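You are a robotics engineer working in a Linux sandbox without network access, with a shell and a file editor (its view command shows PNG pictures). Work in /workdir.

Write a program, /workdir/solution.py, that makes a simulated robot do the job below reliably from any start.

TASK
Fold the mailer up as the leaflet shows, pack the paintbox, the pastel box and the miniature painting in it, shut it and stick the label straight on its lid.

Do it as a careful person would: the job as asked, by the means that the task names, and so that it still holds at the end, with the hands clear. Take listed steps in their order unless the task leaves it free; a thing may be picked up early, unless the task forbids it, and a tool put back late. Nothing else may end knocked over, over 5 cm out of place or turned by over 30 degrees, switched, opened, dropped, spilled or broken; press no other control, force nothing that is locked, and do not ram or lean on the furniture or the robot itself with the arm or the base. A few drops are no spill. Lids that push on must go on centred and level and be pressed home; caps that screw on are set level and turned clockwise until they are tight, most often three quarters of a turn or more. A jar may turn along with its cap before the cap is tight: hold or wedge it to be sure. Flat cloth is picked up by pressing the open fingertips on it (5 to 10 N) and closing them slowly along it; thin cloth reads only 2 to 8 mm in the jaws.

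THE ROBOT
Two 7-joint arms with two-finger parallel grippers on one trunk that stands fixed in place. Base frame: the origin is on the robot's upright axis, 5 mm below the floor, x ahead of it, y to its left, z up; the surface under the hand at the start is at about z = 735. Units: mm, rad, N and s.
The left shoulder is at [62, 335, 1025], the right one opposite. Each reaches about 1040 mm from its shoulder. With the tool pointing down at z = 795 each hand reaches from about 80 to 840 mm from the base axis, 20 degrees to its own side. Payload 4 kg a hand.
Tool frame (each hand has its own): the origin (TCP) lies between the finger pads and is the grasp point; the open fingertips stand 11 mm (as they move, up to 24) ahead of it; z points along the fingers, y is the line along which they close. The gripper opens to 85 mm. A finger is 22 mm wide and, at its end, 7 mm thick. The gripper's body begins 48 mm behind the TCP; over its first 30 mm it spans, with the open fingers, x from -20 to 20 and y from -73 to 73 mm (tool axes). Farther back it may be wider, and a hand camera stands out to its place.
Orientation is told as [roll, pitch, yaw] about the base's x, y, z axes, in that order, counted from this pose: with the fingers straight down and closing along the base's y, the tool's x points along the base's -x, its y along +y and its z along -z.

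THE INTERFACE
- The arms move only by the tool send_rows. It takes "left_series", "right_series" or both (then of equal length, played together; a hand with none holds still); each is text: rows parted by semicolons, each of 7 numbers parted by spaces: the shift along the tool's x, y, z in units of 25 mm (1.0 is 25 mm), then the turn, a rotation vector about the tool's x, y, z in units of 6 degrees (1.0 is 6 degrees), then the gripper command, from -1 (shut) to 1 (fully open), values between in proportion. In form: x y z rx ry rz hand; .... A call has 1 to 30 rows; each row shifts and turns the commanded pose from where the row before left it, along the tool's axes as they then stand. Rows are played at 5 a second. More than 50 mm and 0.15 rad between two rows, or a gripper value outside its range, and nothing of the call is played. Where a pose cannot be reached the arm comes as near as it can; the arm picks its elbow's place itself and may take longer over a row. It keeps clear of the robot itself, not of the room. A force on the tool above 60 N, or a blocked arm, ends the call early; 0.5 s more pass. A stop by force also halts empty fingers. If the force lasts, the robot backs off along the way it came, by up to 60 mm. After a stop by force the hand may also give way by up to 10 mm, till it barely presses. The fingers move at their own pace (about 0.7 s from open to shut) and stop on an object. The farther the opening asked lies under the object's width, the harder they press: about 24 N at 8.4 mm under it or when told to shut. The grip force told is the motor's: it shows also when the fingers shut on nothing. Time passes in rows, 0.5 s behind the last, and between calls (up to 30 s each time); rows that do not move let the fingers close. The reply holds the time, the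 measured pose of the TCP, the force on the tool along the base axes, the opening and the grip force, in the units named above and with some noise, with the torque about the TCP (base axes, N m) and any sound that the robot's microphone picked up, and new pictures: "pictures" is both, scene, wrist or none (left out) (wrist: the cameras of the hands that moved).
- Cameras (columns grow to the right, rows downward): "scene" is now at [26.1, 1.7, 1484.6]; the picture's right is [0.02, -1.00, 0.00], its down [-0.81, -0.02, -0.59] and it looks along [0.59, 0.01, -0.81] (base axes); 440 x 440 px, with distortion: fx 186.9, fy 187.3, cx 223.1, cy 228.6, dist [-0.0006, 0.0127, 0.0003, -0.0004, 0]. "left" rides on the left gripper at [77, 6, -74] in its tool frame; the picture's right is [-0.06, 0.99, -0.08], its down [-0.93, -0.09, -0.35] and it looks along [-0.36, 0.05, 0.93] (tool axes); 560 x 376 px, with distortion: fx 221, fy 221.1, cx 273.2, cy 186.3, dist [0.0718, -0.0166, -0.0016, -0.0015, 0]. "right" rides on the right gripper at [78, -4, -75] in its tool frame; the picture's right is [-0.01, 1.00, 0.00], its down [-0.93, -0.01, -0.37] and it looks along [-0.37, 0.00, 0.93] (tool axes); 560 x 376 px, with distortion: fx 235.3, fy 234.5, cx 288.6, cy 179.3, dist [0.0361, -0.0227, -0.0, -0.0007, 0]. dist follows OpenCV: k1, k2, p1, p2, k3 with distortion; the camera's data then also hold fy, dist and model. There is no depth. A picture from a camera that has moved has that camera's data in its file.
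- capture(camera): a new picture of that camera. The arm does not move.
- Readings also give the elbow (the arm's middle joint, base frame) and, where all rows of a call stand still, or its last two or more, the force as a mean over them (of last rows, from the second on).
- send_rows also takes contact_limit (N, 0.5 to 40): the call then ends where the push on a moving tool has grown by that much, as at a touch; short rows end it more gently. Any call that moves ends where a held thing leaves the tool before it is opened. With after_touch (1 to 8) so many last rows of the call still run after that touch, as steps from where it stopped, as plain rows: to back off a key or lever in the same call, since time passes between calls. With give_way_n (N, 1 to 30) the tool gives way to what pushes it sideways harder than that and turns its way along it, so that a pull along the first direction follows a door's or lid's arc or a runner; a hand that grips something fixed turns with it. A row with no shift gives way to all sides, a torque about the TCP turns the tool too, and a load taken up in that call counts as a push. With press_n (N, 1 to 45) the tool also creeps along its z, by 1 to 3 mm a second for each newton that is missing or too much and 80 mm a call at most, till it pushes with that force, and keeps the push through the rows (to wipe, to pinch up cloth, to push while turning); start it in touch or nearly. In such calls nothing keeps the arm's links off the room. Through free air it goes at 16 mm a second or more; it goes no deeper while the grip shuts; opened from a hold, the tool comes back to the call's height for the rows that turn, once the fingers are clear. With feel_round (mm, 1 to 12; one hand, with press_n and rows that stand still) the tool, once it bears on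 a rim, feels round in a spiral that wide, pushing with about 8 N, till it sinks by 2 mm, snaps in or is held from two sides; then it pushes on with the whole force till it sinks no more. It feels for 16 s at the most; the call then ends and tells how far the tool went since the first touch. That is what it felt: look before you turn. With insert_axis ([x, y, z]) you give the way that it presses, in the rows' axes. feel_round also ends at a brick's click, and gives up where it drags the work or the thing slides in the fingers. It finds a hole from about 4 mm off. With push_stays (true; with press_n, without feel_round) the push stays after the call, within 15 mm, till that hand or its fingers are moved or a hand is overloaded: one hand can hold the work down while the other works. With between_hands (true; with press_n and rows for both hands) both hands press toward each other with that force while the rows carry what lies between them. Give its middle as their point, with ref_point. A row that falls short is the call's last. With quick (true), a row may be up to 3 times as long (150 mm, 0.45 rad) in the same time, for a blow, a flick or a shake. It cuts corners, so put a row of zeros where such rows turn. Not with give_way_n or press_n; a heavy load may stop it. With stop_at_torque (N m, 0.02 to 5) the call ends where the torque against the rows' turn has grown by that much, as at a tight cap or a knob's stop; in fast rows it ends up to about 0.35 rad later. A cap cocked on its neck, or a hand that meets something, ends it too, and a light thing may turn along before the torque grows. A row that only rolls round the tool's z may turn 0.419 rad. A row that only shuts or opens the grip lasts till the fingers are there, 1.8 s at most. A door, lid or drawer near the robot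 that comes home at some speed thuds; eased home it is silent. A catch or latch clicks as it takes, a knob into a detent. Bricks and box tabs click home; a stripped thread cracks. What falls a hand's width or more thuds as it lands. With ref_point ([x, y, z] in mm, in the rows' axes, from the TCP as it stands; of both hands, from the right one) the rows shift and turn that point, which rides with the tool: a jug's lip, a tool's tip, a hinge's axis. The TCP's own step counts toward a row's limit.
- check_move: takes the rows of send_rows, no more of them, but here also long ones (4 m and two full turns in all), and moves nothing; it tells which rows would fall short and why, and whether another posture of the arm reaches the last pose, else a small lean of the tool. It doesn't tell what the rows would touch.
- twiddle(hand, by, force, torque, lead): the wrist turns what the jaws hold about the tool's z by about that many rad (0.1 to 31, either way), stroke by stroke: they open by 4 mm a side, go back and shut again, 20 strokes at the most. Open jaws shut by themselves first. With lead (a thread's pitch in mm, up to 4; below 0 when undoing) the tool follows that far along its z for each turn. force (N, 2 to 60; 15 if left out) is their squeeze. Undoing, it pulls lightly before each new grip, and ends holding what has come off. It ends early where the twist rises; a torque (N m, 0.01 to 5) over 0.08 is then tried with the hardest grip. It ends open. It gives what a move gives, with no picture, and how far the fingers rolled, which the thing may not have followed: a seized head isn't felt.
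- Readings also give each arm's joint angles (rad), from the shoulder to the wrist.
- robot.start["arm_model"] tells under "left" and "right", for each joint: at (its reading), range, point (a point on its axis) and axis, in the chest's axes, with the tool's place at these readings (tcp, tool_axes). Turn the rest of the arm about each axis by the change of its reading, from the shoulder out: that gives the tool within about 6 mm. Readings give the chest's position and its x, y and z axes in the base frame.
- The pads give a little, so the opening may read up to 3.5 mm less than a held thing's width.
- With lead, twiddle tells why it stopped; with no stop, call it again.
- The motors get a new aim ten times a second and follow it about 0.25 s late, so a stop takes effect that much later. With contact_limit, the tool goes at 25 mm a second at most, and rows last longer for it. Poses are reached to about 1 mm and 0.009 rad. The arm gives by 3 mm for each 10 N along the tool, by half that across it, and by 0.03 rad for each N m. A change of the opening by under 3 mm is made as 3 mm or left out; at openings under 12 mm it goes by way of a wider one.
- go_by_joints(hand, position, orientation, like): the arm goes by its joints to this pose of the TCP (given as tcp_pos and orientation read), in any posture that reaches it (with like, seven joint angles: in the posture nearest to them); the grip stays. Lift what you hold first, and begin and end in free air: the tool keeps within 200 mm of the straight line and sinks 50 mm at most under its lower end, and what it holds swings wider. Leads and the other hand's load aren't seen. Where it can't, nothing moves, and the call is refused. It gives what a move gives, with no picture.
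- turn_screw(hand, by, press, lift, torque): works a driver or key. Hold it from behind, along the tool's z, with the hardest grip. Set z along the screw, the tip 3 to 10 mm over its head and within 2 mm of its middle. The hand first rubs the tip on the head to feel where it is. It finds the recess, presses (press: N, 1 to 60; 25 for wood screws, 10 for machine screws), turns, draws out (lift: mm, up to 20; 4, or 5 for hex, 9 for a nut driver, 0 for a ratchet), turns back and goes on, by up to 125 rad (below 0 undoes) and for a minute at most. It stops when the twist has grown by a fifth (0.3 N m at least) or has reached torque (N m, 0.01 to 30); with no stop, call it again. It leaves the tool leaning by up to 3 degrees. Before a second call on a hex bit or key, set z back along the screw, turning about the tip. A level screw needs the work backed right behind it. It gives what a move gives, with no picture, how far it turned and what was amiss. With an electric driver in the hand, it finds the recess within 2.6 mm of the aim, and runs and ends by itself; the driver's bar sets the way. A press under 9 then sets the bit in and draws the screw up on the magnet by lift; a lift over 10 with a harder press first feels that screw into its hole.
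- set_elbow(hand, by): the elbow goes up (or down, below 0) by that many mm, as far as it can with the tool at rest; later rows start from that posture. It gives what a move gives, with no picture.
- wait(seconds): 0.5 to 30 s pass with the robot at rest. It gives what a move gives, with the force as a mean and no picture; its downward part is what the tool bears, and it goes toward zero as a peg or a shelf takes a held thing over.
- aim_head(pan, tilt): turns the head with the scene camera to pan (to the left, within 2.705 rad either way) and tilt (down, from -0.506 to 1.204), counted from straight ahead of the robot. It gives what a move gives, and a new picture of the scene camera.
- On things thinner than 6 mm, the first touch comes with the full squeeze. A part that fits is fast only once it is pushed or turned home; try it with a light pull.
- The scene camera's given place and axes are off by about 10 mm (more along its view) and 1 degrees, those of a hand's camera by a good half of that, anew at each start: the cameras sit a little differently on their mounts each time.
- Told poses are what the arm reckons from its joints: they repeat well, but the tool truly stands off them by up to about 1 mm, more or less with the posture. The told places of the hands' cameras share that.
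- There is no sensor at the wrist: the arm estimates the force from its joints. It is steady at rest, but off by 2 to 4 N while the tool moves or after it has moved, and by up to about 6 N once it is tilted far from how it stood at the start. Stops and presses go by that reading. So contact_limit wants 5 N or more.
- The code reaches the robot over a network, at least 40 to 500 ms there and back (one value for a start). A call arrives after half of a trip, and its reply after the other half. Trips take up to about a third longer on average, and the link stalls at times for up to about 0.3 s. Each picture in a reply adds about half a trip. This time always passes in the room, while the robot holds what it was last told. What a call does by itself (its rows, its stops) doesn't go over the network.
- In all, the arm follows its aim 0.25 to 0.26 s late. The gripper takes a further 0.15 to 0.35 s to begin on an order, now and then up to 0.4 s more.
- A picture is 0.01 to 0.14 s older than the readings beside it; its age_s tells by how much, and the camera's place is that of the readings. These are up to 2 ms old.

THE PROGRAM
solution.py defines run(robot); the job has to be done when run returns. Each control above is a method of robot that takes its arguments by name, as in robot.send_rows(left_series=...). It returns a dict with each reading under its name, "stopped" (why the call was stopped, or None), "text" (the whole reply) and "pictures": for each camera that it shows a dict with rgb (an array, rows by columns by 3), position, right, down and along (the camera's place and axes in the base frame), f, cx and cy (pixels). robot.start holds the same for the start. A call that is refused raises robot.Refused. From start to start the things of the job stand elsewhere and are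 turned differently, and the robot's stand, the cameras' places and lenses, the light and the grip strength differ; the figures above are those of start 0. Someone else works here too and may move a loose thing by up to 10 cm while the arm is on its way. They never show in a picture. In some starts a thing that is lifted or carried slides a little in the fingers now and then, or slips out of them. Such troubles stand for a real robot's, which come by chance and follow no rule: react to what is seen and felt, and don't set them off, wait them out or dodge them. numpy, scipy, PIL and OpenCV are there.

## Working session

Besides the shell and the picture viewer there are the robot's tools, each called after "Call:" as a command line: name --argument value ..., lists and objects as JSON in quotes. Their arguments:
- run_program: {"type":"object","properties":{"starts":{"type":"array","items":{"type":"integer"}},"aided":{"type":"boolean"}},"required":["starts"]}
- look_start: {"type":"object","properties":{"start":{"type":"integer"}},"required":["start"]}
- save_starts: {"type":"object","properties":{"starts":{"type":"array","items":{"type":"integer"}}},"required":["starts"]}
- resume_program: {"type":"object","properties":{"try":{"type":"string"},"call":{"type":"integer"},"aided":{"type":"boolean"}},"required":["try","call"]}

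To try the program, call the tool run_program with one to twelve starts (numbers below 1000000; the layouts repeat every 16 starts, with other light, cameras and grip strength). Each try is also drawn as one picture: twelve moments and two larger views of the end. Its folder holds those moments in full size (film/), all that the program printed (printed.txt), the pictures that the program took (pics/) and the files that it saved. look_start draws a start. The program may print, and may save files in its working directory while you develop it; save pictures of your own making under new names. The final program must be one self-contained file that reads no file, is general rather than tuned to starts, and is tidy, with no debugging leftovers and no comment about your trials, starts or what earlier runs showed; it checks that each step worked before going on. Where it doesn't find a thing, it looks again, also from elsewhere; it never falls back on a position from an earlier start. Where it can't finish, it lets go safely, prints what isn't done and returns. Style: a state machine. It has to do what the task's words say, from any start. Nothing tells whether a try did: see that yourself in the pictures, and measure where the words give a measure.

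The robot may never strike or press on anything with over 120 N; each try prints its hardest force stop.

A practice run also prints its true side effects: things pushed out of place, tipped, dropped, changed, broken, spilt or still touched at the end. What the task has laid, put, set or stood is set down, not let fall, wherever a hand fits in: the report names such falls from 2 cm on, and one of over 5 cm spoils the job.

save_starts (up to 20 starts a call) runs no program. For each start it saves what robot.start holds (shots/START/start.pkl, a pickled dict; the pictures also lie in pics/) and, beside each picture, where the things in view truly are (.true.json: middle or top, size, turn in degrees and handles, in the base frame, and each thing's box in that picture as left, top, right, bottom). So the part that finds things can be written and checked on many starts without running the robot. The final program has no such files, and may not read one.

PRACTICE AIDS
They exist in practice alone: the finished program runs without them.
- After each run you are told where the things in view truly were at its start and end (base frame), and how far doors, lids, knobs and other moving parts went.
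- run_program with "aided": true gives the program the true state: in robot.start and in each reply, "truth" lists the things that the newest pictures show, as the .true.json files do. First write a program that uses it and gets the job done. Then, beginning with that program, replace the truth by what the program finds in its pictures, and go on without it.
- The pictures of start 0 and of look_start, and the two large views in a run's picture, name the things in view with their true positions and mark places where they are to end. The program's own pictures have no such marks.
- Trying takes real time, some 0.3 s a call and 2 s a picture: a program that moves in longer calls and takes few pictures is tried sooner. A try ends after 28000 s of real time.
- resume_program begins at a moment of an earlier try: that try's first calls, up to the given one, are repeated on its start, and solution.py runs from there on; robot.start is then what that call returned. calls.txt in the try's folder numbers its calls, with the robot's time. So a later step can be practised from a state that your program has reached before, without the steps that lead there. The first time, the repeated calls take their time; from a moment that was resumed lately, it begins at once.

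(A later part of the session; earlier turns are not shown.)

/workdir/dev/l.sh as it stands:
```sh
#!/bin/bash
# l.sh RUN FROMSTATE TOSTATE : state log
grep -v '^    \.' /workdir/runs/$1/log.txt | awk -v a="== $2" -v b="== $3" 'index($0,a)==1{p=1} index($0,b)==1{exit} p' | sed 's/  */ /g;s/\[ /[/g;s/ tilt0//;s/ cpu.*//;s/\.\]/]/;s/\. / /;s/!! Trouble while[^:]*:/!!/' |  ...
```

```bash
cd /workdir && dev/l.sh 075_start127 PACK_PAINTING PACK_PASTELS | head; cat dev/src/a_geometry.py dev/src/b_arm.py
```

```text
== PACK_PAINTING #594 t1136
 I a0.86 #605 [528 120] -74.1  BW=89 FW=90
!! the miniature painting has moved
 I a0.80 #624 [528 119] -74.4  BW=89(89) FW=89(89)
== PACK_PAINTING #624 t1184
 I a0.84 #667 [527 119] -74.5  BW=89(89) FW=90(89) min[-1 -2 12] y90 t0
"""Fold a mailer from its flat blank, pack three things in it, shut it and label it.

Lengths are in mm, forces in N, joint angles in rad and all other angles in degrees.
The mailer's frame lies on the table under the middle of its base, with y toward the lid.
A side is +1 (right) or -1 (left), for the hands and for the mailer alike.
"""
from contextlib import suppress
from enum import Enum
from functools import partial
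from itertools import pairwise, product, takewhile
from typing import Callable, NamedTuple

import cv2
import numpy as np
from scipy import ndimage
from scipy.optimize import least_squares
from scipy.spatial import KDTree
from scipy.spatial.transform import Rotation

RIGHT, LEFT = 1, -1
SIDES = (RIGHT, LEFT)


class Trouble(Exception):
    """A step did not work out."""


class Missing(Trouble):
    """A thing is not to be found."""


# ---------------------------------------------------------------- geometry

X, Y, Z = np.eye(3)


def vec(*values):
    return np.array(values, float)


def sind(angle):
    return np.sin(np.radians(angle))


def cosd(angle):
    return np.cos(np.radians(angle))


def wrapped(angle, period=360):
    return (angle + period / 2) % period - period / 2


def length(v):
    return np.linalg.norm(v, axis=-1)


def unit(v):
    return v / np.linalg.norm(v, axis=-1, keepdims=True)


def turn(axis, angle):
    x, y, z = unit(axis)
    cross = np.array([[0, -z, y], [z, 0, -x], [-y, x, 0]])
    return np.eye(3) + sind(angle) * cross + (1 - cosd(angle)) * cross @ cross


def rotation_vector(R):
    axis = np.stack([R[..., 2, 1] - R[..., 1, 2], R[..., 0, 2] - R[..., 2, 0], R[..., 1, 0] - R[..., 0, 1]], -1) / 2
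    sine = length(axis) + 1e-12
    return axis * (np.arctan2(sine, (np.trace(R, axis1=-2, axis2=-1) - 1) / 2) / sine)[..., None]


def tool_axes(along, across):
    """Axes of a tool whose fingers point along one direction, with its camera toward the other."""
    z = unit(along)
    x = unit(across - z * (across @ z))
    return np.column_stack([x, np.cross(z, x), z])


def tip_lead(opening):
    """How far the fingertips stand ahead of the TCP."""
    return np.sqrt(57.5 ** 2 - (opening / 2 - 5.7) ** 2) - 33.2


class Pose(NamedTuple):
    """A hand's TCP, tool axes and opening."""
    p: np.ndarray
    R: np.ndarray
    g: float

    @property
    def tip(self):
        return self.p + self.R[:, 2] * tip_lead(self.g)

    @property
    def lowest(self):
        return self.tip[2] - 11 * abs(self.R[2, 0]) - (self.g / 2 + 5.5) * abs(self.R[2, 1])

    def moved(self, *shift):
        return self._replace(p=self.p + np.ravel(shift))

    def raised(self, height):
        return self.moved(0, 0, height)

    def resting(self, height):
        return self.raised(height - self.lowest)

    def backed(self, distance):
        return self.moved(-distance * self.R[:, 2])

    def opened(self, opening):
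        return self._replace(g=opening)

    def swung(self, centre, R):
        return Pose(centre + R @ (self.p - centre), R @ self.R, self.g)


def tip_at(point, R, opening, offset=(0, 0, 0)):
    """The pose that has the middle of its fingertips, plus an offset in tool axes, at a point."""
    return Pose(vec(*point) - R @ (Z * tip_lead(opening) + offset), R, opening)


def steps_between(a, b, stride, swing):
    angle = Rotation.from_matrix(a.R.T @ b.R).magnitude()
    return int(max(1, np.ceil(length(b.p - a.p) / stride), np.ceil(angle / swing)))


def between(a, b, steps):
    shares = np.arange(1, steps + 1) / steps
    turns = Rotation.from_rotvec(np.outer(shares, Rotation.from_matrix(a.R.T @ b.R).as_rotvec())).as_matrix()
    return [Pose(a.p + (b.p - a.p) * u, a.R @ S, a.g + (b.g - a.g) * u) for u, S in zip(shares, turns)]


def filled_in(path, stride=45, swing=0.14):
    return path[:1] + [pose for a, b in pairwise(path) for pose in between(a, b, steps_between(a, b, stride, swing))]


class Frame(NamedTuple):
    o: np.ndarray
    R: np.ndarray

    @property
    def yaw(self):
        return np.degrees(np.arctan2(self.R[1, 0], self.R[0, 0]))

    def point(self, local):
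        return self.o + np.asarray(local) @ self.R.T

    def local(self, point):
        return (point - self.o) @ self.R

    def times(self, inner):
        return Frame(self.point(inner.o), self.R @ inner.R)

    def inverse(self):
        return Frame(-self.o @ self.R, self.R.T)

    def pose(self, local):
        return Pose(self.point(local.p), self.R @ local.R, local.g)

    def path(self, poses):
        return [self.pose(pose) for pose in poses]


def level_frame(x, y, z, yaw):
    return Frame(vec(x, y, z), turn(Z, yaw))


class Block(NamedTuple):
    """A box-shaped obstacle, by two opposite corners in a frame."""
    frame: Frame
    low: tuple
    high: tuple

    def corners(self):
        return self.frame.point(list(product(*zip(self.low, self.high))))


def clearance(centres, radii, blocks):
    """The gap from each ball to the nearest block."""
    gaps = np.full(centres.shape[:-1], np.inf)
    for frame, low, high in blocks:
        local = frame.local(centres)
        beyond = np.maximum(local - high, low - local)
        gaps = np.minimum(gaps, length(np.maximum(beyond, 0)) + np.minimum(beyond.max(-1), 0))
    return gaps - radii


# ---------------------------------------------------------------- arm model and route planning

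HAND_BALLS = np.array([(0, 0, -72, 26), (0, 0, -102, 42), (-34, 0, -102, 27), (84, 0, -100, 26), (55, 0, -108, 16),
                       (52, 24, -155, 28), (52, -24, -155, 28), (0, 0, -150, 44), (0, 0, -200, 44), (0, 0, -255, 48),
                       (0, 0, -309, 58)], float)
FOREARM_SHARES, UPPER_ARM_SHARES = (0, 0.2, 0.4, 0.6, 0.8, 1), (0.18, 0.36, 0.54, 0.72)
LINK_RADII = vec(35, 48, 48, 48, 52, 62, 55, 55, 55, 58)
LEAST_ELBOW_BEND = 0.15
NO_LOAD = np.zeros((0, 4))


def hand_balls(opening):
    """Balls (x, y, z, radius in tool axes) that stand for the hand up to the wrist."""
    w, tip = opening / 2, tip_lead(opening)
    finger = np.array([(5, w + 4, tip - 6, 6), (-5, w + 4, tip - 6, 6), (0, w + 6, tip - 18, 11), (0, w + 7, tip - 34, 12),
                       (0, w + 15, tip - 50, 16), (0, 32 + 0.66 * w, -42, 17), (0, 44 + 0.3 * w, -68, 22)])
    return np.vstack([finger, finger * (1, -1, 1, 1), HAND_BALLS])


def swept_balls(poses, load=NO_LOAD):
    balls = [np.vstack([hand_balls(pose.g), load]) for pose in poses]
    return np.array([pose.p + b[:, :3] @ pose.R.T for pose, b in zip(poses, balls)]), balls[0][:, 3]


class Surroundings(NamedTuple):
    """What an arm has to keep clear of: blocks, and the balls of the other arm."""
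    blocks: list
    centres: np.ndarray = NO_LOAD[:, :3]
    radii: np.ndarray = NO_LOAD[:, 3]

    def gaps(self, centres, radii):
        squares = (centres ** 2).sum(-1)[..., None] + (self.centres ** 2).sum(-1) - 2 * centres @ self.centres.T
        to_arm = (np.sqrt(np.maximum(squares, 0)) - self.radii).min(-1, initial=np.inf) - radii
        return np.minimum(to_arm, clearance(centres, radii, self.blocks))


class Arm:
    """Kinematics of one arm, for many postures at once."""

    def __init__(self, model, chest, side):
        self.side = side
        self.rest = vec(*model["at"])
        self.low, self.high = np.array(model["range"]).T
        self.low[3] = LEAST_ELBOW_BEND
        self.points = chest.point(model["point"])
        self.shoulder = self.points[1]
        self.axes = unit(np.array(model["axis"]) @ chest.R.T)
        self.crosses = np.array([np.cross(np.eye(3), axis) for axis in self.axes])
        self.tool = chest.times(Frame(vec(*model["tcp"]), Rotation.from_matrix(np.array(model["tool_axes"]).T).as_matrix()))
        self.random = np.random.default_rng(0)

    def forward(self, q):
        """TCP, tool axes, joint points and joint axes."""
        R, t = np.tile(np.eye(3), (len(q), 1, 1)), np.zeros((len(q), 3))
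        points, axes = [], []
        for point, axis, cross, angle in zip(self.points, self.axes, self.crosses, (q - self.rest).T):
            points.append(t + R @ point)
            axes.append(R @ axis)
            R = R @ (np.eye(3) + np.sin(angle)[:, None, None] * cross + (1 - np.cos(angle))[:, None, None] * (cross @ cross))
            t = points[-1] - R @ point
        return t + R @ self.tool.o, R @ self.tool.R, np.stack(points, 1), np.stack(axes, 1)

    def solve(self, q, pose, rounds):
        """Least joint motion to a pose, as the robot's own control does it, and what is left of the way."""
        for _ in range(rounds):
            tcp, R, points, axes = self.forward(q)
            error = np.hstack([pose.p - tcp, 300 * rotation_vector(pose.R @ R.swapaxes(1, 2))])
            jacobian = np.concatenate([np.cross(axes, tcp[:, None] - points), 300 * axes], 2)
            step = (jacobian @ np.linalg.solve(jacobian.swapaxes(1, 2) @ jacobian + 100 * np.eye(6), error[..., None]))[..., 0]
            q = q + step / np.maximum(1, 2 * abs(step).max(1, keepdims=True))
        return q, length(error)

    def postures(self, pose, near):
        """Different postures within the joint limits that reach a pose."""
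        seeds = self.random.uniform(vec(-2, 0, -2.4, 0.6, -3, -1.8, -3), vec(2, 1.6, 2.4, 2.2, 3, 1.8, 3), (70, 7))
        q, error = self.solve(np.vstack([near, near + self.random.normal(0, 0.35, (14, 7)), seeds]), pose, 22)
        q = wrapped(q, 2 * np.pi)
        return q[(error < 0.5) & (self.slack(q) > 0.02)]

    def slack(self, q):
        return np.minimum(q - self.low, self.high - q).min(-1)

    @staticmethod
    def agility(q):
        """How far postures are from those in which joint axes line up, so that the tool cannot move every way."""
        return np.minimum.reduce([np.hypot(q[:, 5], np.cos(q[:, 4])), np.hypot(q[:, 1], np.cos(q[:, 2])), np.hypot(q[:, 1], q[:, 5])])

    def balls(self, q, tool_balls):
        tcp, R, points, _ = self.forward(q)
        shoulder, elbow, wrist = points[:, 1], points[:, 3], points[:, 5]
        links = [wrist + (elbow - wrist) * u for u in FOREARM_SHARES] + [elbow + (shoulder - elbow) * u for u in UPPER_ARM_SHARES]
        tool = tcp[:, None] + tool_balls[:, :3] @ R.swapaxes(1, 2)
        return np.concatenate([np.stack(links, 1), tool], 1), np.append(LINK_RADII, tool_balls[:, 3])

    def ease(self, q, poses, around):
        """How freely the arm follows close-set poses from each posture: below 0 it cannot, 1 is ample."""
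        track, worst = [q], np.ones(len(q))
        for pose in poses:
            q, error = self.solve(q, pose, 3)
            worst = np.minimum.reduce([worst, 2 - error, (0.75 - abs(q - track[-1]).max(1)) / 0.4, self.slack(q) / 0.3,
                                       (self.agility(q) - 0.15) / 0.35, (q[:, 3] ** 2 - LEAST_ELBOW_BEND ** 2) / 0.39])
            track.append(q)
        track = np.array(track[::2] + track[-1:])
        centres, radii = self.balls(track.reshape(-1, 7), NO_LOAD)
        room, elbow_out = (around.gaps(centres, radii).min(1) - 15) / 70, 0.4 - self.side * centres[:, len(FOREARM_SHARES) - 1, 1] / 600
        return np.minimum(worst, np.minimum(room, elbow_out).reshape(len(track), -1).min(0))

    def options(self, poses, near, around):
        """Postures for the first of some close-set poses, each with its ease for all of them."""
        postures = self.postures(poses[0], near)
        return postures, self.ease(postures, poses, around) if len(postures) else np.zeros(0)

    def compliance(self, q):
        """How far the TCP gives way under a force."""
        (tcp,), (R,), (points,), (axes,) = self.forward(q[None])
        levers = np.cross(axes, tcp - points)
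        return levers.T @ np.diag([1 / 1.1e6] * 4 + [1 / 5.7e5] * 3) @ levers + R @ np.diag([0.17, 0.17, 0.3]) @ R.T


class Router:
    """Finds a way through joint space on which an arm touches nothing."""
    MARGIN = 30

    def __init__(self, arm, tool_balls, around, start, goal):
        self.arm, self.tool_balls, self.around = arm, tool_balls, around
        self.ends = np.array([start, goal])
        self.end_centres, radii = arm.balls(self.ends, tool_balls)
        self.end_gaps = around.gaps(self.end_centres, radii)

    def free(self, a, b):
        q = np.linspace(a, b, int(abs(b - a) @ vec(22, 22, 18, 18, 10, 10, 4)) + 2)
        centres, radii = self.arm.balls(q, self.tool_balls)
        near_ends = (self.end_gaps - 3 + 0.08 * length(centres[:, None] - self.end_centres)).min(1)
        return bool((self.around.gaps(centres, radii) >= np.minimum(near_ends, self.MARGIN)).all())

    def search(self):
        """The postures to pass through after the start, or None."""
        start, goal = self.ends
        if self.free(start, goal):
            return [goal]
        trees = [[[start]], [[goal]]]
        for attempt in range(260):
            spread = 0.15 + attempt / 260
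            via = start + (goal - start) * self.arm.random.uniform(-0.1, 1.1) + self.arm.random.normal(0, spread, 7)
            via[1] -= 0.25
            via = np.clip(via, self.arm.low + 0.1, self.arm.high - 0.1)
            ways = [min(tree, key=lambda way: length(way[-1] - via)) for tree in trees]
            joined = [self.free(way[-1], via) for way in ways]
            if all(joined):
                return self.shortened(ways[0] + [via] + ways[1][::-1])
            for tree, way, joins in zip(trees, ways, joined):
                if joins:
                    tree.append(way + [via])
        return None

    def shortened(self, way):
        if len(way) == 1:
            return []
        farthest = next((k for k in range(len(way) - 1, 1, -1) if self.free(way[0], way[k])), 1)
        return [way[farthest]] + self.shortened(way[farthest:])

    def legs(self, a, b):
        """Split a joint move into parts on which the tool goes nearly straight."""
        tcp = self.arm.forward(np.linspace(a, b, 9))[0]
        bulge = length(tcp - np.linspace(tcp[0], tcp[-1], 9)).max()
        sag = min(tcp[0, 2], tcp[-1, 2]) - tcp[:, 2].min()
        if bulge < 110 and sag < 25:
            return [b]
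        return self.legs(a, (a + b) / 2) + self.legs((a + b) / 2, b)
```

```bash
cd /workdir && cat dev/src/d_mailer.py dev/src/g_moves.py
```

```text
# ---------------------------------------------------------------- the mailer's shape

CARD = 3.0
BASE, FRONT, BACK, LID, TUCK = "base", "front wall", "back wall", "lid", "tuck flap"
EAR, WING, OUTER, TOP, INNER = "ear", "wing", "outer wall", "wall top", "inner wall"


class Panel(NamedTuple):
    """A stiff part of the flat blank: what it hangs on, a point of that crease, the way it runs out, its outline."""
    parent: object
    crease: tuple
    outward: tuple
    outline: np.ndarray


def cut_panels():
    def mirrored(half):
        return np.array(half + [(-x, y) for x, y in half[::-1]], float)

    def flipped(outline, side, end=1):
        return (np.array(outline, float) * (side, end))[::side * end]

    panels = {BASE: Panel(None, (0, 0), (0, 1), mirrored([(98, -57.5), (98, 57.5)])),
              FRONT: Panel(BASE, (0, -57.5), (0, -1), mirrored([(95, -127.1), (95, -57.5)])),
              BACK: Panel(BASE, (0, 57.5), (0, 1), mirrored([(95, 57.5), (95, 127.7)])),
              LID: Panel(BACK, (0, 127.7), (0, 1), mirrored([(87, 127.7), (87, 239)])),
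              TUCK: Panel(LID, (0, 239), (0, 1), mirrored([(82.4, 239), (82.4, 282), (80.7, 289.5), (76.3, 296.3),
                                                           (69.4, 301.2), (60.6, 303)]))}
    for side in SIDES:
        for wall, end in ((FRONT, -1), (BACK, 1)):
            ear = flipped([(95, 60.5), (144, 60.5), (148.5, 65), (148.5, 109.7), (123, 123.7), (95, 125.2)], side, end)
            panels[EAR, side, wall] = Panel(wall, (side * 95, 0), (side, 0), ear)
        wing = flipped([(87, 130), (97, 131.5), (106, 135), (117, 141.7), (130.7, 154.5), (139.1, 164.5), (148, 177.8),
                        (148, 211.6), (87, 233.2)], side)
        panels[WING, side] = Panel(LID, (side * 87, 0), (side, 0), wing)
        parent = BASE
        for part, (x0, y0, x1, y1) in ((OUTER, (98, 59, 168, 59)), (TOP, (168, 55, 175, 55)), (INNER, (175, 55, 243, 52))):
            strip = flipped([(x0, -y0), (x1, -y1), (x1, y1), (x0, y0)], side)
            panels[part, side] = Panel(parent, (side * x0, 0), (side, 0), strip)
            parent = part, side
    return panels


PANELS = cut_panels()


def folded(angles):
    """For each panel, the frame that takes its middle plane from the flat blank to where these folds put it."""
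    frames = {}
    for name, panel in PANELS.items():
        R, crease = turn(vec(panel.outward[1], -panel.outward[0], 0), angles.get(name, 0)), vec(*panel.crease, 0)
        parent = frames.get(panel.parent, Frame(Z * CARD / 2, np.eye(3)))
        frames[name] = parent.times(Frame(crease - R @ crease, R))
    return frames


def hangs_on(name, crease):
    return name is not None and (name == crease or hangs_on(PANELS[name].parent, crease))


def outline_sides(outline):
    """Start, end and outward normal of each side of an anticlockwise outline."""
    ends = np.roll(outline, -1, 0)
    return list(zip(outline, ends, unit(ends - outline)[:, ::-1] * (1, -1)))


def outline_marks(outline, spacing=5):
    """Points along an outline, each with its outward normal."""
    return [(a + (b - a) * u, normal) for a, b, normal in outline_sides(outline)
            for u in np.linspace(0, 1, 2 * int(length(b - a) / spacing) + 1)[1::2]]


class Rim:
    """Marks along the outlines of all panels, for comparing the mailer's shape with pictures."""

    def __init__(self):
        self.bounds = np.zeros((len(PANELS), 3, max(len(panel.outline) for panel in PANELS.values())))
        self.bounds[:, 2] = -1000
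        marks = []
        for index, panel in enumerate(PANELS.values()):
            for k, (start, _, normal) in enumerate(outline_sides(panel.outline)):
                self.bounds[index, :, k] = *normal, -normal @ start
            marks += [(index, *point, 0, *normal, 0) for point, normal in outline_marks(panel.outline)]
        for side, way, y in product(SIDES, (1, -1), (-37, -33, -28, -24, 24, 28, 33, 37)):
            marks.append((0, side * 91.8 - way * 2.1, y, 0, way, 0, 0))
        marks = np.array(marks)
        on_tab = (abs(marks[:, 1]) > 242.5) & (abs(abs(marks[:, 2]) - 30) < 14)
        on_notch = (abs(marks[:, 1]) < 13) & (marks[:, 2] < -127)
        marks = marks[~on_tab & ~on_notch]
        self.panels, self.points, self.normals = marks[:, 0].astype(int), marks[:, 1:4], marks[:, 4:]
        beside = np.broadcast_to(self.points + 0.3 * self.normals, (len(PANELS), *self.points.shape))
        self.is_cut = (self.outside(beside) > 0).all(0)

    def outside(self, points):
        """How far points, given for each panel in its own frame, lie outside its outline."""
        return (points[..., :2] @ self.bounds[:, :2] + self.bounds[:, 2:]).max(-1)


RIM = Rim()


def card_points(angles):
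    """Points spread over the rims and middles of all panels."""
    return np.vstack([frame.point(np.array([point for point, _ in outline_marks(panel.outline, 30)]
                                           + [*panel.outline, panel.outline.mean(0)]) @ np.eye(3)[:2])
                      for frame, panel in zip(folded(angles).values(), PANELS.values())])


class Mailer(NamedTuple):
    """Where the mailer lies and how far each crease is folded."""
    frame: Frame
    angles: dict
    is_white = True

    def angle(self, crease):
        return self.angles.get(crease, 0)

    def bent(self, changes):
        return self._replace(angles={**self.angles, **changes})

    def shifted(self, x, y, yaw, z=0):
        return self._replace(frame=self.frame.times(level_frame(x, y, z, yaw)))

    def panel_frames(self):
        return [self.frame.times(frame) for frame in folded(self.angles).values()]

    def blocks(self):
        return [Block(frame, (*panel.outline.min(0), -CARD / 2), (*panel.outline.max(0), CARD / 2))
                for frame, panel in zip(self.panel_frames(), PANELS.values())]

    def marks(self, eye):
        """Where the white faces that an eye sees come to their end, with the outline's normals and tangents."""
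        origins, axes = (np.array(part)[RIM.panels] for part in zip(*self.panel_frames()))
        normals = np.einsum("nij,nj->ni", axes, RIM.normals)
        points, tangents = origins + np.einsum("nij,nj->ni", axes, RIM.points), np.cross(axes[:, :, 2], normals)
        facing = np.sign(((eye - points) * axes[:, :, 2]).sum(1, keepdims=True))
        bulges = np.where(RIM.is_cut[:, None], axes[:, :, 2] * CARD / 2, unit(np.cross(tangents, eye - points)))
        return points + facing * bulges, normals, tangents

    def depths(self, eye, points, border):
        """How far the rays from an eye through points go until they meet card."""
        origins, axes = (np.array(part) for part in zip(*self.panel_frames()))
        eyes, rays = (eye - origins)[:, None] @ axes, unit(points - eye) @ axes
        depth = -eyes[..., 2] / np.where(abs(rays[..., 2]) < 1e-6, 1e-6, rays[..., 2])
        hits = (RIM.outside(eyes + rays * depth[..., None]) < border) & (depth > 0)
        return np.where(hits, depth, np.inf).min(0)

    def telling(self, eye):
        """Which marks an eye sees as an edge: in sight, and with a dark cut or no more card beyond them."""
        points, normals, tangents = self.marks(eye)
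        rays, faces = unit(points - eye), np.cross(normals, tangents)
        cover = length(points - eye) - self.depths(eye, points, 3)
        in_sight = (cover < np.where(RIM.is_cut, 0.5, 4)) & (abs((rays * faces).sum(1)) > 0.06)
        lean = (rays * normals).sum(1)
        beyond = points + np.where(RIM.is_cut, 4, 1.5)[:, None] * unit(normals - rays * lean[:, None])
        return in_sight & (np.isinf(self.depths(eye, beyond, 1)) | RIM.is_cut & (lean < -0.5))


# ---------------------------------------------------------------- hand poses, in the mailer's frame

def ramp(value, *knots):
    """Interpolate between (value, result) knots."""
    return np.interp(value, *zip(*knots))


def sweep(pose_at, start, end, step=7):
    return [pose_at(angle) for angle in np.linspace(start, end, int(abs(end - start) / step) + 2)]


def inward_tool(side, lean, tilt=0):
    """Fingers that close along y, with the hand leaning out to a side and tilted to the front."""
    return turn(X, tilt) @ turn(Y, side * lean) @ tool_axes(-Z, -side * X)


def sideways_tool(side, lean, yaw=0):
    """Fingers that close along x, with the hand leaning out to a side and swung round to the front."""
    return turn(Z, -side * yaw) @ turn(Y, side * lean) @ tool_axes(-Z, -Y)


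def straddling_tool(side, lean, tilt):
    return turn(Y, side * lean) @ turn(X, tilt) @ tool_axes(-Z, -Y)


def finger_points(opening, fingers=(-1, 1)):
    """Points on the edges of the fingers, in tool axes from the middle of their tips."""
    return np.array([(x, finger * (opening / 2 + back * (6 if height < 5 else 13)), -height)
                     for x, finger, back, height in product((-11, 11), fingers, (0, 1), range(40))])


def behind(angles, name, point, R, opening=0, gap=0):
    """The pose with the fingertips behind a point of a panel, and the fingers against the panel's outer face."""
    frame, outline = folded(angles)[name], PANELS[name].outline
    points = vec(*point, 0) + finger_points(opening) @ R.T @ frame.R
    lead = points[(abs(points[:, :2]) < abs(outline).max(0)).all(1), 2].max()
    return tip_at(frame.point(vec(*point, -CARD / 2 - lead - gap)), R, opening)


def pin_pose(point, R):
    return tip_at((*point, 0), R, 0).resting(CARD)


def rocking_pin(side, rock):
    return pin_pose((side * 50, 49), turn(X, -rock) @ turn(Y, side * 30) @ tool_axes(-Z, Y))


def middle_pin(side):
    return pin_pose((side * 0.5, -11), inward_tool(side, 30, 10))


def flap_pin(side):
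    return pin_pose((side * 164, 0), turn(Y, side * 40) @ tool_axes(-Z, Y))


def base_pin(side):
    return pin_pose((side * 30, -10), sideways_tool(side, 30))


def rim_pin(side):
    return tip_at((side * 97, -10, 0), sideways_tool(side, 31), 0).resting(71)


def dragging(point, partner, shoulder, spin):
    """In the base frame: a fingertip on the card, leaning away from its partner and so that the wrist is in easy reach."""
    apart, to_shoulder = unit(point - partner), (shoulder - point) * (1, 1, 0)
    lean = 0.1 * apart + ramp(length(to_shoulder), (300, -0.4), (560, 0), (800, 0.45)) * unit(to_shoulder)
    return tip_at(point, tool_axes(-Z - lean, turn(Z, spin) @ X), 0).resting(point[2] + CARD)


def flap_dragging(side):
    return pin_pose((side * 205, -10), inward_tool(side, 10))


class Walk(NamedTuple):
    """Works the fingertips under a flat edge: one pushes on it and rolls it up, then the other slips below."""
    hover: Pose
    on_card: Pose
    at_edge: Pose
    inward: np.ndarray
    path: list


def edge_walk(edge, inward, along, span, inset, opening=14, roll=30, yaw=14, push=3.5):
    """The walk at a point of an edge that is a span away from its crease; the card is felt for at an inset."""
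    upright, spread = tool_axes(-Z, inward), opening / 2 + 2.7
    first = vec(11, spread * np.sign(upright[:, 1] @ along), -2)
    second = first * (1, -1, 1) - Z * 2 * spread * sind(roll) / cosd(roll)

    def step(finger, yawed, rolled, pitched, height=0.8, depth=push):
        R = turn(np.cross(inward, Z), pitched) @ turn(np.cross(along, inward), yawed) @ turn(np.cross(along, Z), rolled) @ upright
        pose = tip_at(edge - (finger is second) * along * 2 * spread / cosd(roll), R, opening, finger)
        rise = height - pose.lowest
        return pose.moved(Z * rise + inward * (depth + max(rise - 2, 0) ** 2 / 2 / span))

    at_edge = step(first, yaw, -1, -2, 0, 0)
    path = [step(first, yaw, -1, -2, -0.2, depth) for depth in (-3, push)]
    path += [step(first, yaw, roll * share, 0) for share in (1 / 3, 2 / 3, 1)] + [step(first, 0, roll, 0)]
    path += [step(second, -yaw, rolled, pitched) for rolled, pitched in ((roll, 0), (roll / 2, 2), (0, 6))]
    path += [step(second, 0, 0, 18), step(second, 0, 0, 32), step(second, 0, 0, 45, depth=push + 2)]
    on_card = at_edge.moved(inward * inset + Z * CARD)
    return Walk(on_card.raised(50), on_card, at_edge, inward, path)


def front_walk(side):
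    return edge_walk(vec(side * 25, -127.1, 0), Y, side * X, 110, 30, opening=44, roll=16, yaw=9, push=4)


def tuck_walk(side):
    return edge_walk(vec(side * 82.4, 275, 0), -side * X, Y, 300, 20)


def flap_walk(side):
    return edge_walk(vec(side * 243, 8, 0), -side * X, Y, 145, 20)


def front_raising(angle):
    radius, up_the_finger = (69.6, 14) if angle <= 45 else (55.6, 0)
    point = folded({FRONT: angle})[FRONT].point(vec(0, -57.5 - radius, -CARD / 2))
    return tip_at(point, turn(X, 45) @ tool_axes(-Z, Y), 44, vec(11, 0, -up_the_finger))


def front_creasing(side, angle):
    radius = ramp(angle, (30, 66), (60, 58), (110, 52), (150, 62))
    return behind({FRONT: angle}, FRONT, (side * 26, -57.5 - radius), inward_tool(side, 0, ramp(angle, (30, 28), (90, 20), (150, 12))))


def back_tool(side, angle):
    lean = inward_tool(side, ramp(angle, (90, 45), (130, 25)))
    return turn(X, ramp(angle, (100, 0), (130, -10))) @ turn(Z, side * ramp(angle, (25, 0), (70, 12))) @ lean


def back_raising(side, angle):
    x = side * ramp(angle, (8, 80), (20, 74), (70, 66), (130, 55))
    return behind({BACK: angle}, TUCK, (x, 261.5), back_tool(side, angle), ramp(angle, (8, 14), (25, 0)))


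def back_creasing(side, angle):
    return behind({BACK: angle}, BACK, (0, 119.5), back_tool(side, angle))


def ear_folding(side, wall, wall_angle, angle, gap=0):
    if wall == BACK:
        lean, yaw = ramp(angle, (10, 45), (50, 52), (100, 50), (150, 40)), ramp(angle, (50, 0), (150, 36))
        R = turn(X, ramp(angle, (10, -22), (60, 0))) @ sideways_tool(side, lean, yaw)
    else:
        R = turn(X, ramp(angle, (10, 8), (60, 0))) @ sideways_tool(side, 45)
    point = side * ramp(angle, (30, 140), (80, 133), (110, 133), (150, 139)), 69.5 * PANELS[wall].outward[1]
    pose = behind({wall: wall_angle, (EAR, side, wall): angle}, (EAR, side, wall), point, R, gap=gap)
    return pose.raised(6.5 - pose.tip[2] - (finger_points(0) @ R[2]).min())


def overfolding(pose_at, start, end, step=7):
    """The way in behind a flap, and round with it."""
    return [pose_at(start, 18).backed(45), pose_at(start, 14), *sweep(pose_at, start, end, step)]


def wall_squaring(side, wall, angle, gap=0):
    if wall == BACK:
        return back_raising(side, angle).moved(0, gap, 0)
    return behind({FRONT: angle}, FRONT, (side * 75, -110), turn(X, 15) @ sideways_tool(side, 20), gap=gap)


def flap_raising(side, angle):
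    R = turn(Y, side * 45) @ tool_axes(-Z, turn(Z, side * ramp(angle, (45, 0), (85, 90))) @ (-side * X))
    point = side * ramp(angle, (8, 240), (25, 232), (60, 228), (90, 215)), ramp(angle, (20, 0), (80, -10))
    return behind({(OUTER, side): angle}, (INNER, side), point, R, ramp(angle, (8, 14), (25, 0)))


def flap_rolling(side, angle):
    """One finger backs the outer wall while the other rolls the inner wall over by an angle."""
    lean, share = min(45, 90 - angle / 2), min(angle / 140, 1)
    R = straddling_tool(side, lean, 26 * share)
    upper = -side * np.sign(R[0, 1])
    frame = folded({(OUTER, side): 90, (TOP, side): min(angle, 70), (INNER, side): max(angle - 70, 0)})[INNER, side]
    lead = (finger_points(0, [upper]) @ R.T @ frame.R)[:, 2].max()
    point = frame.point(vec(side * 211, 30 * share - 10, -CARD / 2 - lead))
    opening = max((100 - side * point[0]) / cosd(lean), ramp(angle, (0, 30), (60, 60)) * (angle < 90))
    return tip_at(point, R, opening, Y * upper * opening / 2)


def wall_straddling(side, y, height, opening, tilt=26):
    """A finger on each face of a side wall, the outer one touching."""
    return tip_at((side * (100 - opening / 2), y, height), straddling_tool(side, 0, tilt), opening)


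def deep_hold(side):
    """The fingers round a side wall, with the palm on its top."""
    return wall_straddling(side, 20, 14, 10)


def light_hold(side):
    """The fingers round the front end of a side wall, clear of the lid."""
    return wall_straddling(side, -22, 42, 10, 32)


def packing(side, is_long, height):
    """The way in under the lid for an item that is laid down at a height; a long one lies along the mailer."""
    R = turn(X, 5) @ tool_axes(-Z, side * X) if is_long else turn(X, 12) @ tool_axes(-Z, -Y)
    y = -9 if is_long else -2
    return [tip_at((side * aside, y - ahead, z), R, 48) for aside, ahead, z in ((200, 24, 110), (110, 20, 91), (0, 20, 91), (0, 0, 76), (0, 0, height + 6))]


def wing_folding(side, angles, angle, gap=0):
    R = turn(X, ramp(angle, (0, -5), (50, 0), (100, 15), (160, 25))) @ sideways_tool(side, ramp(angle, (40, 62), (160, 45)))
    point = side * ramp(angle, (20, 137), (70, 129), (120, 129), (160, 139)), 190
    return behind({**angles, (WING, side): angle}, (WING, side), point, R, gap=gap)


def tuck_gripping(side, angles, crease, angle):
    grip = tip_at((side * 60, 281, 0), tool_axes(vec(-side * sind(75), -cosd(75), 0), Y), CARD)
    return folded({**angles, crease: angle})[TUCK].pose(grip).opened(0)


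def lid_clasping(side, lid, tuck, gap=0):
    """One finger behind the lid and the other on the tuck flap, which keeps the flap folded."""
    frames = folded({BACK: 91, LID: lid, TUCK: tuck})
    R = inward_tool(side, 0, lid + ramp(lid, (0, -20), (20, -35)))
    rear = np.sign(R[1, 1])
    on_flap, on_lid = frames[TUCK].point(vec(side * 40, 284, -CARD / 2)), frames[LID].point(vec(0, 239, -CARD / 2))
    opening = (on_lid - on_flap) @ frames[LID].R[:, 2] / (rear * R[:, 1] @ frames[LID].R[:, 2]) + gap
    return tip_at(on_flap, R, opening, -Y * rear * opening / 2)


def lid_pushing(side, lid):
    """The rear finger on the lid, and the other passing just above the front wall."""
    R, opening = inward_tool(side, 0, ramp(lid, (66, 19), (89, -6))), ramp(lid, (66, 52), (76, 59))
    on_lid = folded({BACK: 91, LID: lid})[LID].point(vec(side * 40, 191, -CARD / 2))
    return tip_at(on_lid, R, opening, Y * np.sign(R[1, 1]) * opening / 2)


def lid_shutting(side, lid, tuck):
    """From a lid and a tuck flap at some angles: the ways to fold the flap in, to lower the lid and to press it home."""
    tucking = sweep(lambda angle: lid_clasping(side, lid, angle, ramp(angle, (52, 30), (100, 15))), tuck, 110)
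    lowering = sweep(lambda angle: lid_clasping(side, angle, ramp(angle, (0, 110), (35, 118))), lid, 62, 4)
    pressing = sweep(partial(lid_pushing, side), 68 if lid < 62 else lid - 5, 89, 5)
    return (tucking, lowering, pressing) if lid < 62 else ([], [], pressing)


def over_lid(side, pose):
    return pose.moved(side * 30, -12, 45)


def label_pinching(side, skew):
    """In the label's frame: a level grip on its front corner on a side, skewed out from the front."""
    along = vec(-side * sind(skew), cosd(skew), 0)
    return tip_at((side * 29, -38, 0), tool_axes(along, np.cross(side * Z, along)), 0)
```

```bash
cd /workdir && cat dev/src/h_plan.py dev/src/z_dev.py; cat dev/labs.py; ls runs/082_start142 | head -20
```

```text
# ---------------------------------------------------------------- where on the table to work

def locked(side):
    return {(OUTER, side): 90, (TOP, side): 90, (INNER, side): 90, (EAR, side, FRONT): 90, (EAR, side, BACK): 90}


UPRIGHT = {FRONT: 89, BACK: 89}
TRAY = {**UPRIGHT, **locked(RIGHT), **locked(LEFT)}
CLOSED = {**TRAY, BACK: 90, LID: 90, TUCK: 90, (WING, RIGHT): 90, (WING, LEFT): 90}
AJAR = {**CLOSED, LID: 54, TUCK: 57}
TURNING_POINT = vec(0, 44, 0)
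DRAGGING_SPOTS = np.array([(205, 0, 0), (118, 190, 0), (0, 265, 0), (-118, 190, 0), (-205, 0, 0), (-122, -90, 0), (0, -95, 0),
                           (122, -90, 0)])
LABEL_PLACE = vec(22, 0, 72)


def label_laying(side, skew):
    """The hand tips the label's far edge down to the lid, comes as low as its knuckles allow, lets go and draws away."""
    pinch = label_pinching(side, skew).moved(LABEL_PLACE)
    above, low = (pinch.swung(pinch.tip, turn(X, -tilt)).moved(0, y, z) for tilt, y, z in ((20, 32, 72), (45, 9, 34)))
    return [above, low, *(low.opened(12).moved(side * 12, -27, z) for z in (6, 36))]


def label_dabbing(side, x, y):
    return tip_at(LABEL_PLACE + (x, y, 0), inward_tool(side, 15), 0).resting(LABEL_PLACE[2])


def wall_work(side):
    """The hands and paths by which the hand on a side creases the front and back walls."""
    back = [tuck_walk(side).hover] + tuck_walk(side).path[::3]
    back += sweep(partial(back_raising, side), 10, 130, 30) + [back_creasing(side, 149)]
    front = [front_walk(side).hover] + front_walk(side).path[::3] + [front_raising(28), front_raising(66)]
    pins = [rocking_pin(-side, 6), rocking_pin(-side, -9)], [middle_pin(-side)], [flap_pin(-side)]
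    return [(side, back), (side, front), (side, sweep(partial(front_creasing, side), 30, 149, 60))] + [(-side, pin) for pin in pins]


def side_work(side):
    rolling = [flap_walk(side).hover] + flap_walk(side).path[2::3] + sweep(partial(flap_raising, side), 8, 90, 20)
    rolling += sweep(partial(flap_rolling, side), 0, 166, 45) + [deep_hold(side), deep_hold(side).raised(-30)]
    ears = [(side, overfolding(partial(ear_folding, side, wall, 85), -10, 156, 40)) for wall in (BACK, FRONT)]
    walls = [(side, overfolding(partial(wall_squaring, side, wall), 75, 95, 40)) for wall in (BACK, FRONT) if side == RIGHT]
    steadying = base_pin(LEFT) if side == RIGHT else deep_hold(RIGHT)
    return [(side, rolling), *ears, *walls, (-side, [steadying, steadying.raised(-20)])]


def lid_work(side):
    tucking, lowering, pressing = lid_shutting(side, -3, 52)
    shutting = [over_lid(side, tucking[0]), tucking[0].raised(25), *lowering[::5], pressing[0], pressing[-1]]
    work = [(side, shutting), (side, sweep(partial(tuck_gripping, side, TRAY, TUCK), 0, 90, 45)), (RIGHT, label_laying(RIGHT, 60))]
    for hand in SIDES:
        holding = light_hold(hand)
        work += [(hand, [holding.backed(70), holding]), (hand, overfolding(partial(wing_folding, hand, TRAY), 0, 162, 55))]
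    return work


class Stage(NamedTuple):
    """A part of the folding that is done at one place: its work, the sides that may lead it, the folds made before it,
    and the points that need the table under them."""
    work: Callable
    sides: tuple
    folds: dict
    supported: list


WALLS, RIGHT_SIDE, LEFT_SIDE, CLOSING = range(4)
STAGES = [Stage(wall_work, SIDES, {}, list(product((-80, 80), (-100, 280), [0])) + [(-170, 0, 0), (170, 0, 0)]),
          Stage(side_work, (RIGHT,), UPRIGHT, list(product((-100, 230), (-60, 60), [0]))),
          Stage(side_work, (LEFT,), {**UPRIGHT, **locked(RIGHT)}, list(product((-230, 100), (-60, 60), [0]))),
          Stage(lid_work, SIDES, TRAY, list(product((-100, 100), (-80, 80), [0])))]


class Place(NamedTuple):
    """How well a place suits a stage, the mailer's frame there, and the side whose hand leads."""
    merit: float
    frame: Frame
    side: int


def low_balls(work, height):
    """The parts of the hands that pass below a height during some work."""
    centres, radii = swept_balls([pose for _, path in work for pose in path])
    is_low = centres[..., 2] - radii < height
    return centres[is_low], np.broadcast_to(radii, is_low.shape)[is_low]


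def choose_place(stage, near, hands, table, obstacles):
    """The place at which both arms can best do a stage, with a liking for one near a point."""
    candidates, card = [], card_points(stage.folds)
    for side in stage.sides:
        work = stage.work(side)
        centres, radii = low_balls(work, 320)
        for x, y, yaw in product(range(430, 611, 20), range(-360, 361, 30), range(-130, -49, 8)):
            frame = level_frame(x, y, table.frame.o[2], yaw)
            gaps = [table.inside(frame.point(stage.supported)), clearance(frame.point(card), 0, obstacles),
                    clearance(frame.point(centres), radii, obstacles)]
            cost = length(frame.o - near) / 2000 + abs(x - 510) / 1500 + abs(y) / 3000 + abs(yaw + 90) / 300
            candidates.append((min(1, np.concatenate(gaps).min() / 35), cost, frame, side, work))
    best = Place(-0.3, None, 0)
    for room, cost, frame, side, work in sorted(candidates, key=lambda entry: entry[1] - entry[0])[:700]:
        for _ in work:
            if room - cost > best.merit:
                room = min(room, hands[work[0][0]].best_ease(frame.path(work[0][1]), obstacles))
            if room - cost > best.merit:
                work.append(work.pop(0))
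        if room - cost > best.merit:
            best = Place(room - cost, frame, side)
    if best.frame is None:
        raise Trouble("the table has no room to fold the mailer within reach")
    return best


def sliding_way(start, goal, stage, table, obstacles):
    """Close-set frames on which the mailer slides to where it has room to turn, turns, and slides on to a goal."""
    ends, swing = [frame.point(TURNING_POINT) for frame in (start, goal)], wrapped(goal.yaw - start.yaw)
    card = card_points(stage.folds) + Z * 20

    def way_through(via, stride):
        stops = [np.append(point, start.yaw + angle) for point, angle in ((ends[0], 0), (via, 0), (via, swing), (ends[1], swing))]
        states = [state for a, b in pairwise(stops) for state in np.linspace(a, b, int(length((b - a) * (1, 1, 0, 4)) / stride) + 2)]
        return [level_frame(*state[:3] - turn(Z, state[3]) @ TURNING_POINT, state[3]) for state in states]

    def cost(via):
        gaps = clearance(np.array([frame.point(card) for frame in way_through(via, 40)]), 0, obstacles).min(1)
        lack = max(0, min(30, gaps[0], gaps[-1]) - gaps.min()) + max(0, 160 - table.inside(via))
        return length(via - ends).sum() + 20 * lack + 2 * np.maximum(0, 30 - gaps).sum()

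    return way_through(min((ends[0] + (x, y, 0) for x, y in product(range(-150, 151, 25), repeat=2)), key=cost), 14)


def needed_floor(start, places, table, obstacles):
    """Points on the table over which the mailer will slide or the hands will pass low."""
    points = []
    for stage, place in zip(STAGES, places):
        card = card_points(stage.folds) * (1, 1, 0)
        points += [frame.point(card) for frame in sliding_way(start, place.frame, stage, table, obstacles)]
        points.append(place.frame.point(low_balls(stage.work(place.side), ITEM_HEIGHT + 25)[0] * (1, 1, 0)))
        start = place.frame
    return np.vstack(points)


def free_spot(item, floor, table, obstacles, shoulder):
    """The nearest place for an item that is off the needed floor, clear of other things and within easy reach."""
    spots = item.frame.o + np.array(list(product(range(-400, 401, 20), range(-500, 501, 20), [0])))
    size = length(item.half)
    lack = np.maximum.reduce([size + 45 - KDTree(floor).query(spots)[0], size + 15 - table.inside(spots),
                              55 - clearance(spots, size, obstacles), abs(length((spots - shoulder)[:, :2]) - 470) - 180])
    return item.moved(spots[(length(spots - item.frame.o) + 20 * np.maximum(lack, 0)).argmin()] - item.frame.o)




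# DEV
import sys as _sys, time as _time, traceback as _tb
array = np.array
_LOG = open('log.txt', 'w'); _DATA = open('data.txt', 'w'); _SHOTS = open('shots.txt', 'w')
np.set_printoptions(precision=1, suppress=True, linewidth=250); inf = np.inf
def _repr(x):
    with np.printoptions(precision=12, threshold=10**6, linewidth=10**6): return ' '.join(repr(x).split())
def log(*a): print(*a, file=_LOG, flush=True)
def _short(n): return ''.join(w[0] for w in n.split()[1:]).upper()
def _mine(k):
    if isinstance(k, str): return _short('m ' + k)
    return NAMES[k[1]][0].upper() + (k[2][0].upper() + 'E' if k[0] == EAR else 'LW' if k[0] == WING else _short('m ' + k[0]))
class _Spy:
    def __init__(s, robot):
        s.robot, s.Refused, s.start, s.n, s.job, s.t0, s.truth, s.t = robot, robot.Refused, dict(robot.start), 0, None, _time.time(), {}, 0
    def __getattr__(s, name):
        def call(**k):
            try: r = getattr(s.robot, name)(**k)
            except s.Refused as e: log('   refused', name, e); raise
            s.n += 1; s.t = r.get('t', s.t)
            extra = [l for l in r['text'].split('\n') if not l.startswith(('t:', 'left_', 'right_', 'chest', 'head', 'taken', 'stops so')) and 'joints allow' not in l]
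            if extra: log('   #', s.n, extra)
            if name == 'capture':
                s.truth = {t['name']: t for t in r.get('truth', [])}
                print(_repr(dict(n=s.n, camera=k['camera'], truth=s.truth, **s.snapshot())), file=_SHOTS, flush=True)
            elif _VERBOSE and s.job and getattr(s.job, 'mailer', None):
                j = s.job; j.rig.readings.update(r); f = j.mailer.frame; fr = _sys._getframe(); who = []
                while fr:
                    if isinstance(fr.f_locals.get('self'), Job): who.append('%s:%d' % (fr.f_code.co_name, fr.f_lineno))
                    fr = fr.f_back
                log('    .%d t%.0f %s %s' % (s.n, s.t, name[0], (who + ['-'])[0]), *['%s%s F%s g%.1f s%.2f' % (h.name[0], f.local(h.pose.tip), (h.read('force') @ f.R).round().astype(int), h.pose.g, h.arm.slack(h.joints)) for h in j.hands.values() if h.name + '_series' in k or k.get('hand') == h.name])
            return r
        return call
    def snapshot(s):
        j = s.job
        return dict(job={k: v for k, v in j.__dict__.items() if k not in ('rig', 'hands')}, aims={k: (h.aim, h.load.tolist()) for k, h in j.hands.items()},
                    readings={k: v for k, v in j.rig.readings.items() if k.startswith(('left_', 'right_', 'chest', 'arm_model'))})
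    def compare(s, tag=''):
        m = s.job.mailer; T = s.truth; true = {_short(n): v['now'] for n, v in T.items() if 'now' in v}; mine = {_mine(k): v for k, v in m.angles.items()}
        t = ' '.join('%s=%.0f%s' % (k, mine.get(k, 0), '(%.0f)' % true[k] if k in true else '') for k in sorted({*true, *mine}) if (abs(mine.get(k, 0)) > 1.5 or abs(true.get(k, 0)) > 1.5) and k not in map(_mine, s.job.locked_creases))
        e = 'err%s %.1f tilt%d' % (m.frame.local(vec(*T['mailer']['centre'])) - Z * 1.5, wrapped(T['mailer']['yaw'] - m.frame.yaw), T['mailer']['tilt']) if 'mailer' in T else ''
        t += ''.join(' %s%s y%.0f t%d' % (k[:3], m.frame.local(vec(*T[k]['centre'])).round().astype(int), wrapped(T[k]['yaw'] - m.frame.yaw), T[k]['tilt']) for k in (*USUAL_HALF, 'label') if k in T and length(m.frame.local(vec(*T[k]['centre']))) < 130)
        log('  ', tag, '#%d' % s.n, m.frame.o[:2].round(), '%.1f' % m.frame.yaw, e, t)
def print(*a, **k):
    import builtins
    if 'file' in k: builtins.print(*a, **k)
    else: log('!!', ' '.join(map(str, a))[:200])
class _Stop(Exception): pass
_UNTIL = None; _TRUE = False; _FROM = None
def _main(job, saved):
    step, inspect = job.step, job.inspect; skip = [_FROM or saved and saved['state']]
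    def step2(state):
        if skip[0] and state.name != skip[0]: return
        skip[0] = None
        print(_repr(dict(n=spy.n, state=state.name, **spy.snapshot())), file=_DATA, flush=True)
        log('==', state.name, '#%d t%.0f cpu%.0f' % (spy.n, spy.t, _time.process_time()))
        if state.name == _UNTIL: raise _Stop
        step(state)
        if state.name == 'PLAN': log('  ', *['%.2f %s %.0f s%d' % (p.merit, p.frame.o, p.frame.yaw, p.side) for p in job.places])
    def inspect2(*a, **k):
        inspect(*a, **k); spy.compare('I a%.2f' % agreement(spy.views, job.mailer)); T = spy.truth
        if _TRUE and 'mailer' in T:
            true = {_short(n): v['now'] for n, v in T.items() if 'now' in v}
            job.mailer = Mailer(level_frame(*T['mailer']['centre'][:2], job.mailer.frame.o[2], T['mailer']['yaw']), {**job.mailer.angles, **{k: true[_mine(k)] for k in PANELS if _mine(k) in true}})
        return spy.views
    mv = job.mailer_views
    def mv2(*a, **k): spy.views = mv(*a, **k); return spy.views
    Job.step, Job.inspect, Job.mailer_views = staticmethod(step2), staticmethod(inspect2), staticmethod(mv2)
    try: job.run()
    except _Stop: pass
def run(robot):
    global spy
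    spy = _Spy(robot); saved = eval(_SAVED)
    if saved: spy.start = {**saved['readings'], **{k: v for k, v in spy.start.items() if k != 'arm_model'}}; spy.n = saved['n']
    job = spy.job = Job(spy)
    if saved:
        job.__dict__.update(saved['job'])
        for k, (aim, load) in saved['aims'].items(): job.hands[k].aim, job.hands[k].load = aim, np.array(load).reshape(-1, 4)
    try: _main(job, saved)
    except Exception: log(_tb.format_exc())
    log('end #%d t%.0f real %.0f..%.0f cpu %.0f' % (spy.n, spy.t, spy.t0 % 1e5, _time.time() % 1e5, _time.process_time()))
exec(open('/workdir/dev/lib.py').read())
for d in sorted(sum((glob.glob(f'/workdir/runs/{p}_*') for p in sys.argv[1:]),[])):
    try: st={l.split("'state': '")[1].split("'")[0]:int(l[6:].split(',')[0]) for l in reversed(open(d+'/data.txt').readlines())}
    except Exception: continue
    if 'SMOOTH' not in st: continue
    recs=[eval(l,{**globals(),'array':np.array,'inf':np.inf}) for l in open(d+'/shots.txt') if int(l[6:].split(',')[0])>=st['PEEL']]
    a=[r for r in recs if r['n']<st['LAY'] and 'label' in r['truth']][-1]; b=[r for r in recs if r['n']>st['SMOOTH']][1]
    L=b['job']['label'].frame; T=a['truth']['label']; m=b['job']['mailer'].frame; M=b['truth'].get('mailer'); F=b['truth'].get('label')
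    s='%s grip%s labyaw %.0f fit err %s %.1f'%(d[14:],b['job']['label_grip'],L.yaw,L.local(vec(*T['centre'])),wrapped(T['yaw']-L.yaw))
    if M: s+=' | mailer err %.1f'%wrapped(M['yaw']-m.yaw)
    if F: s+=' | final %s %.1f'%(m.local(vec(*F['centre'])),wrapped(F['yaw']-m.yaw))
    print(s)
calls.txt
data.txt
film
film.png
log.txt
pics
printed.txt
shots.txt
solution.py
```

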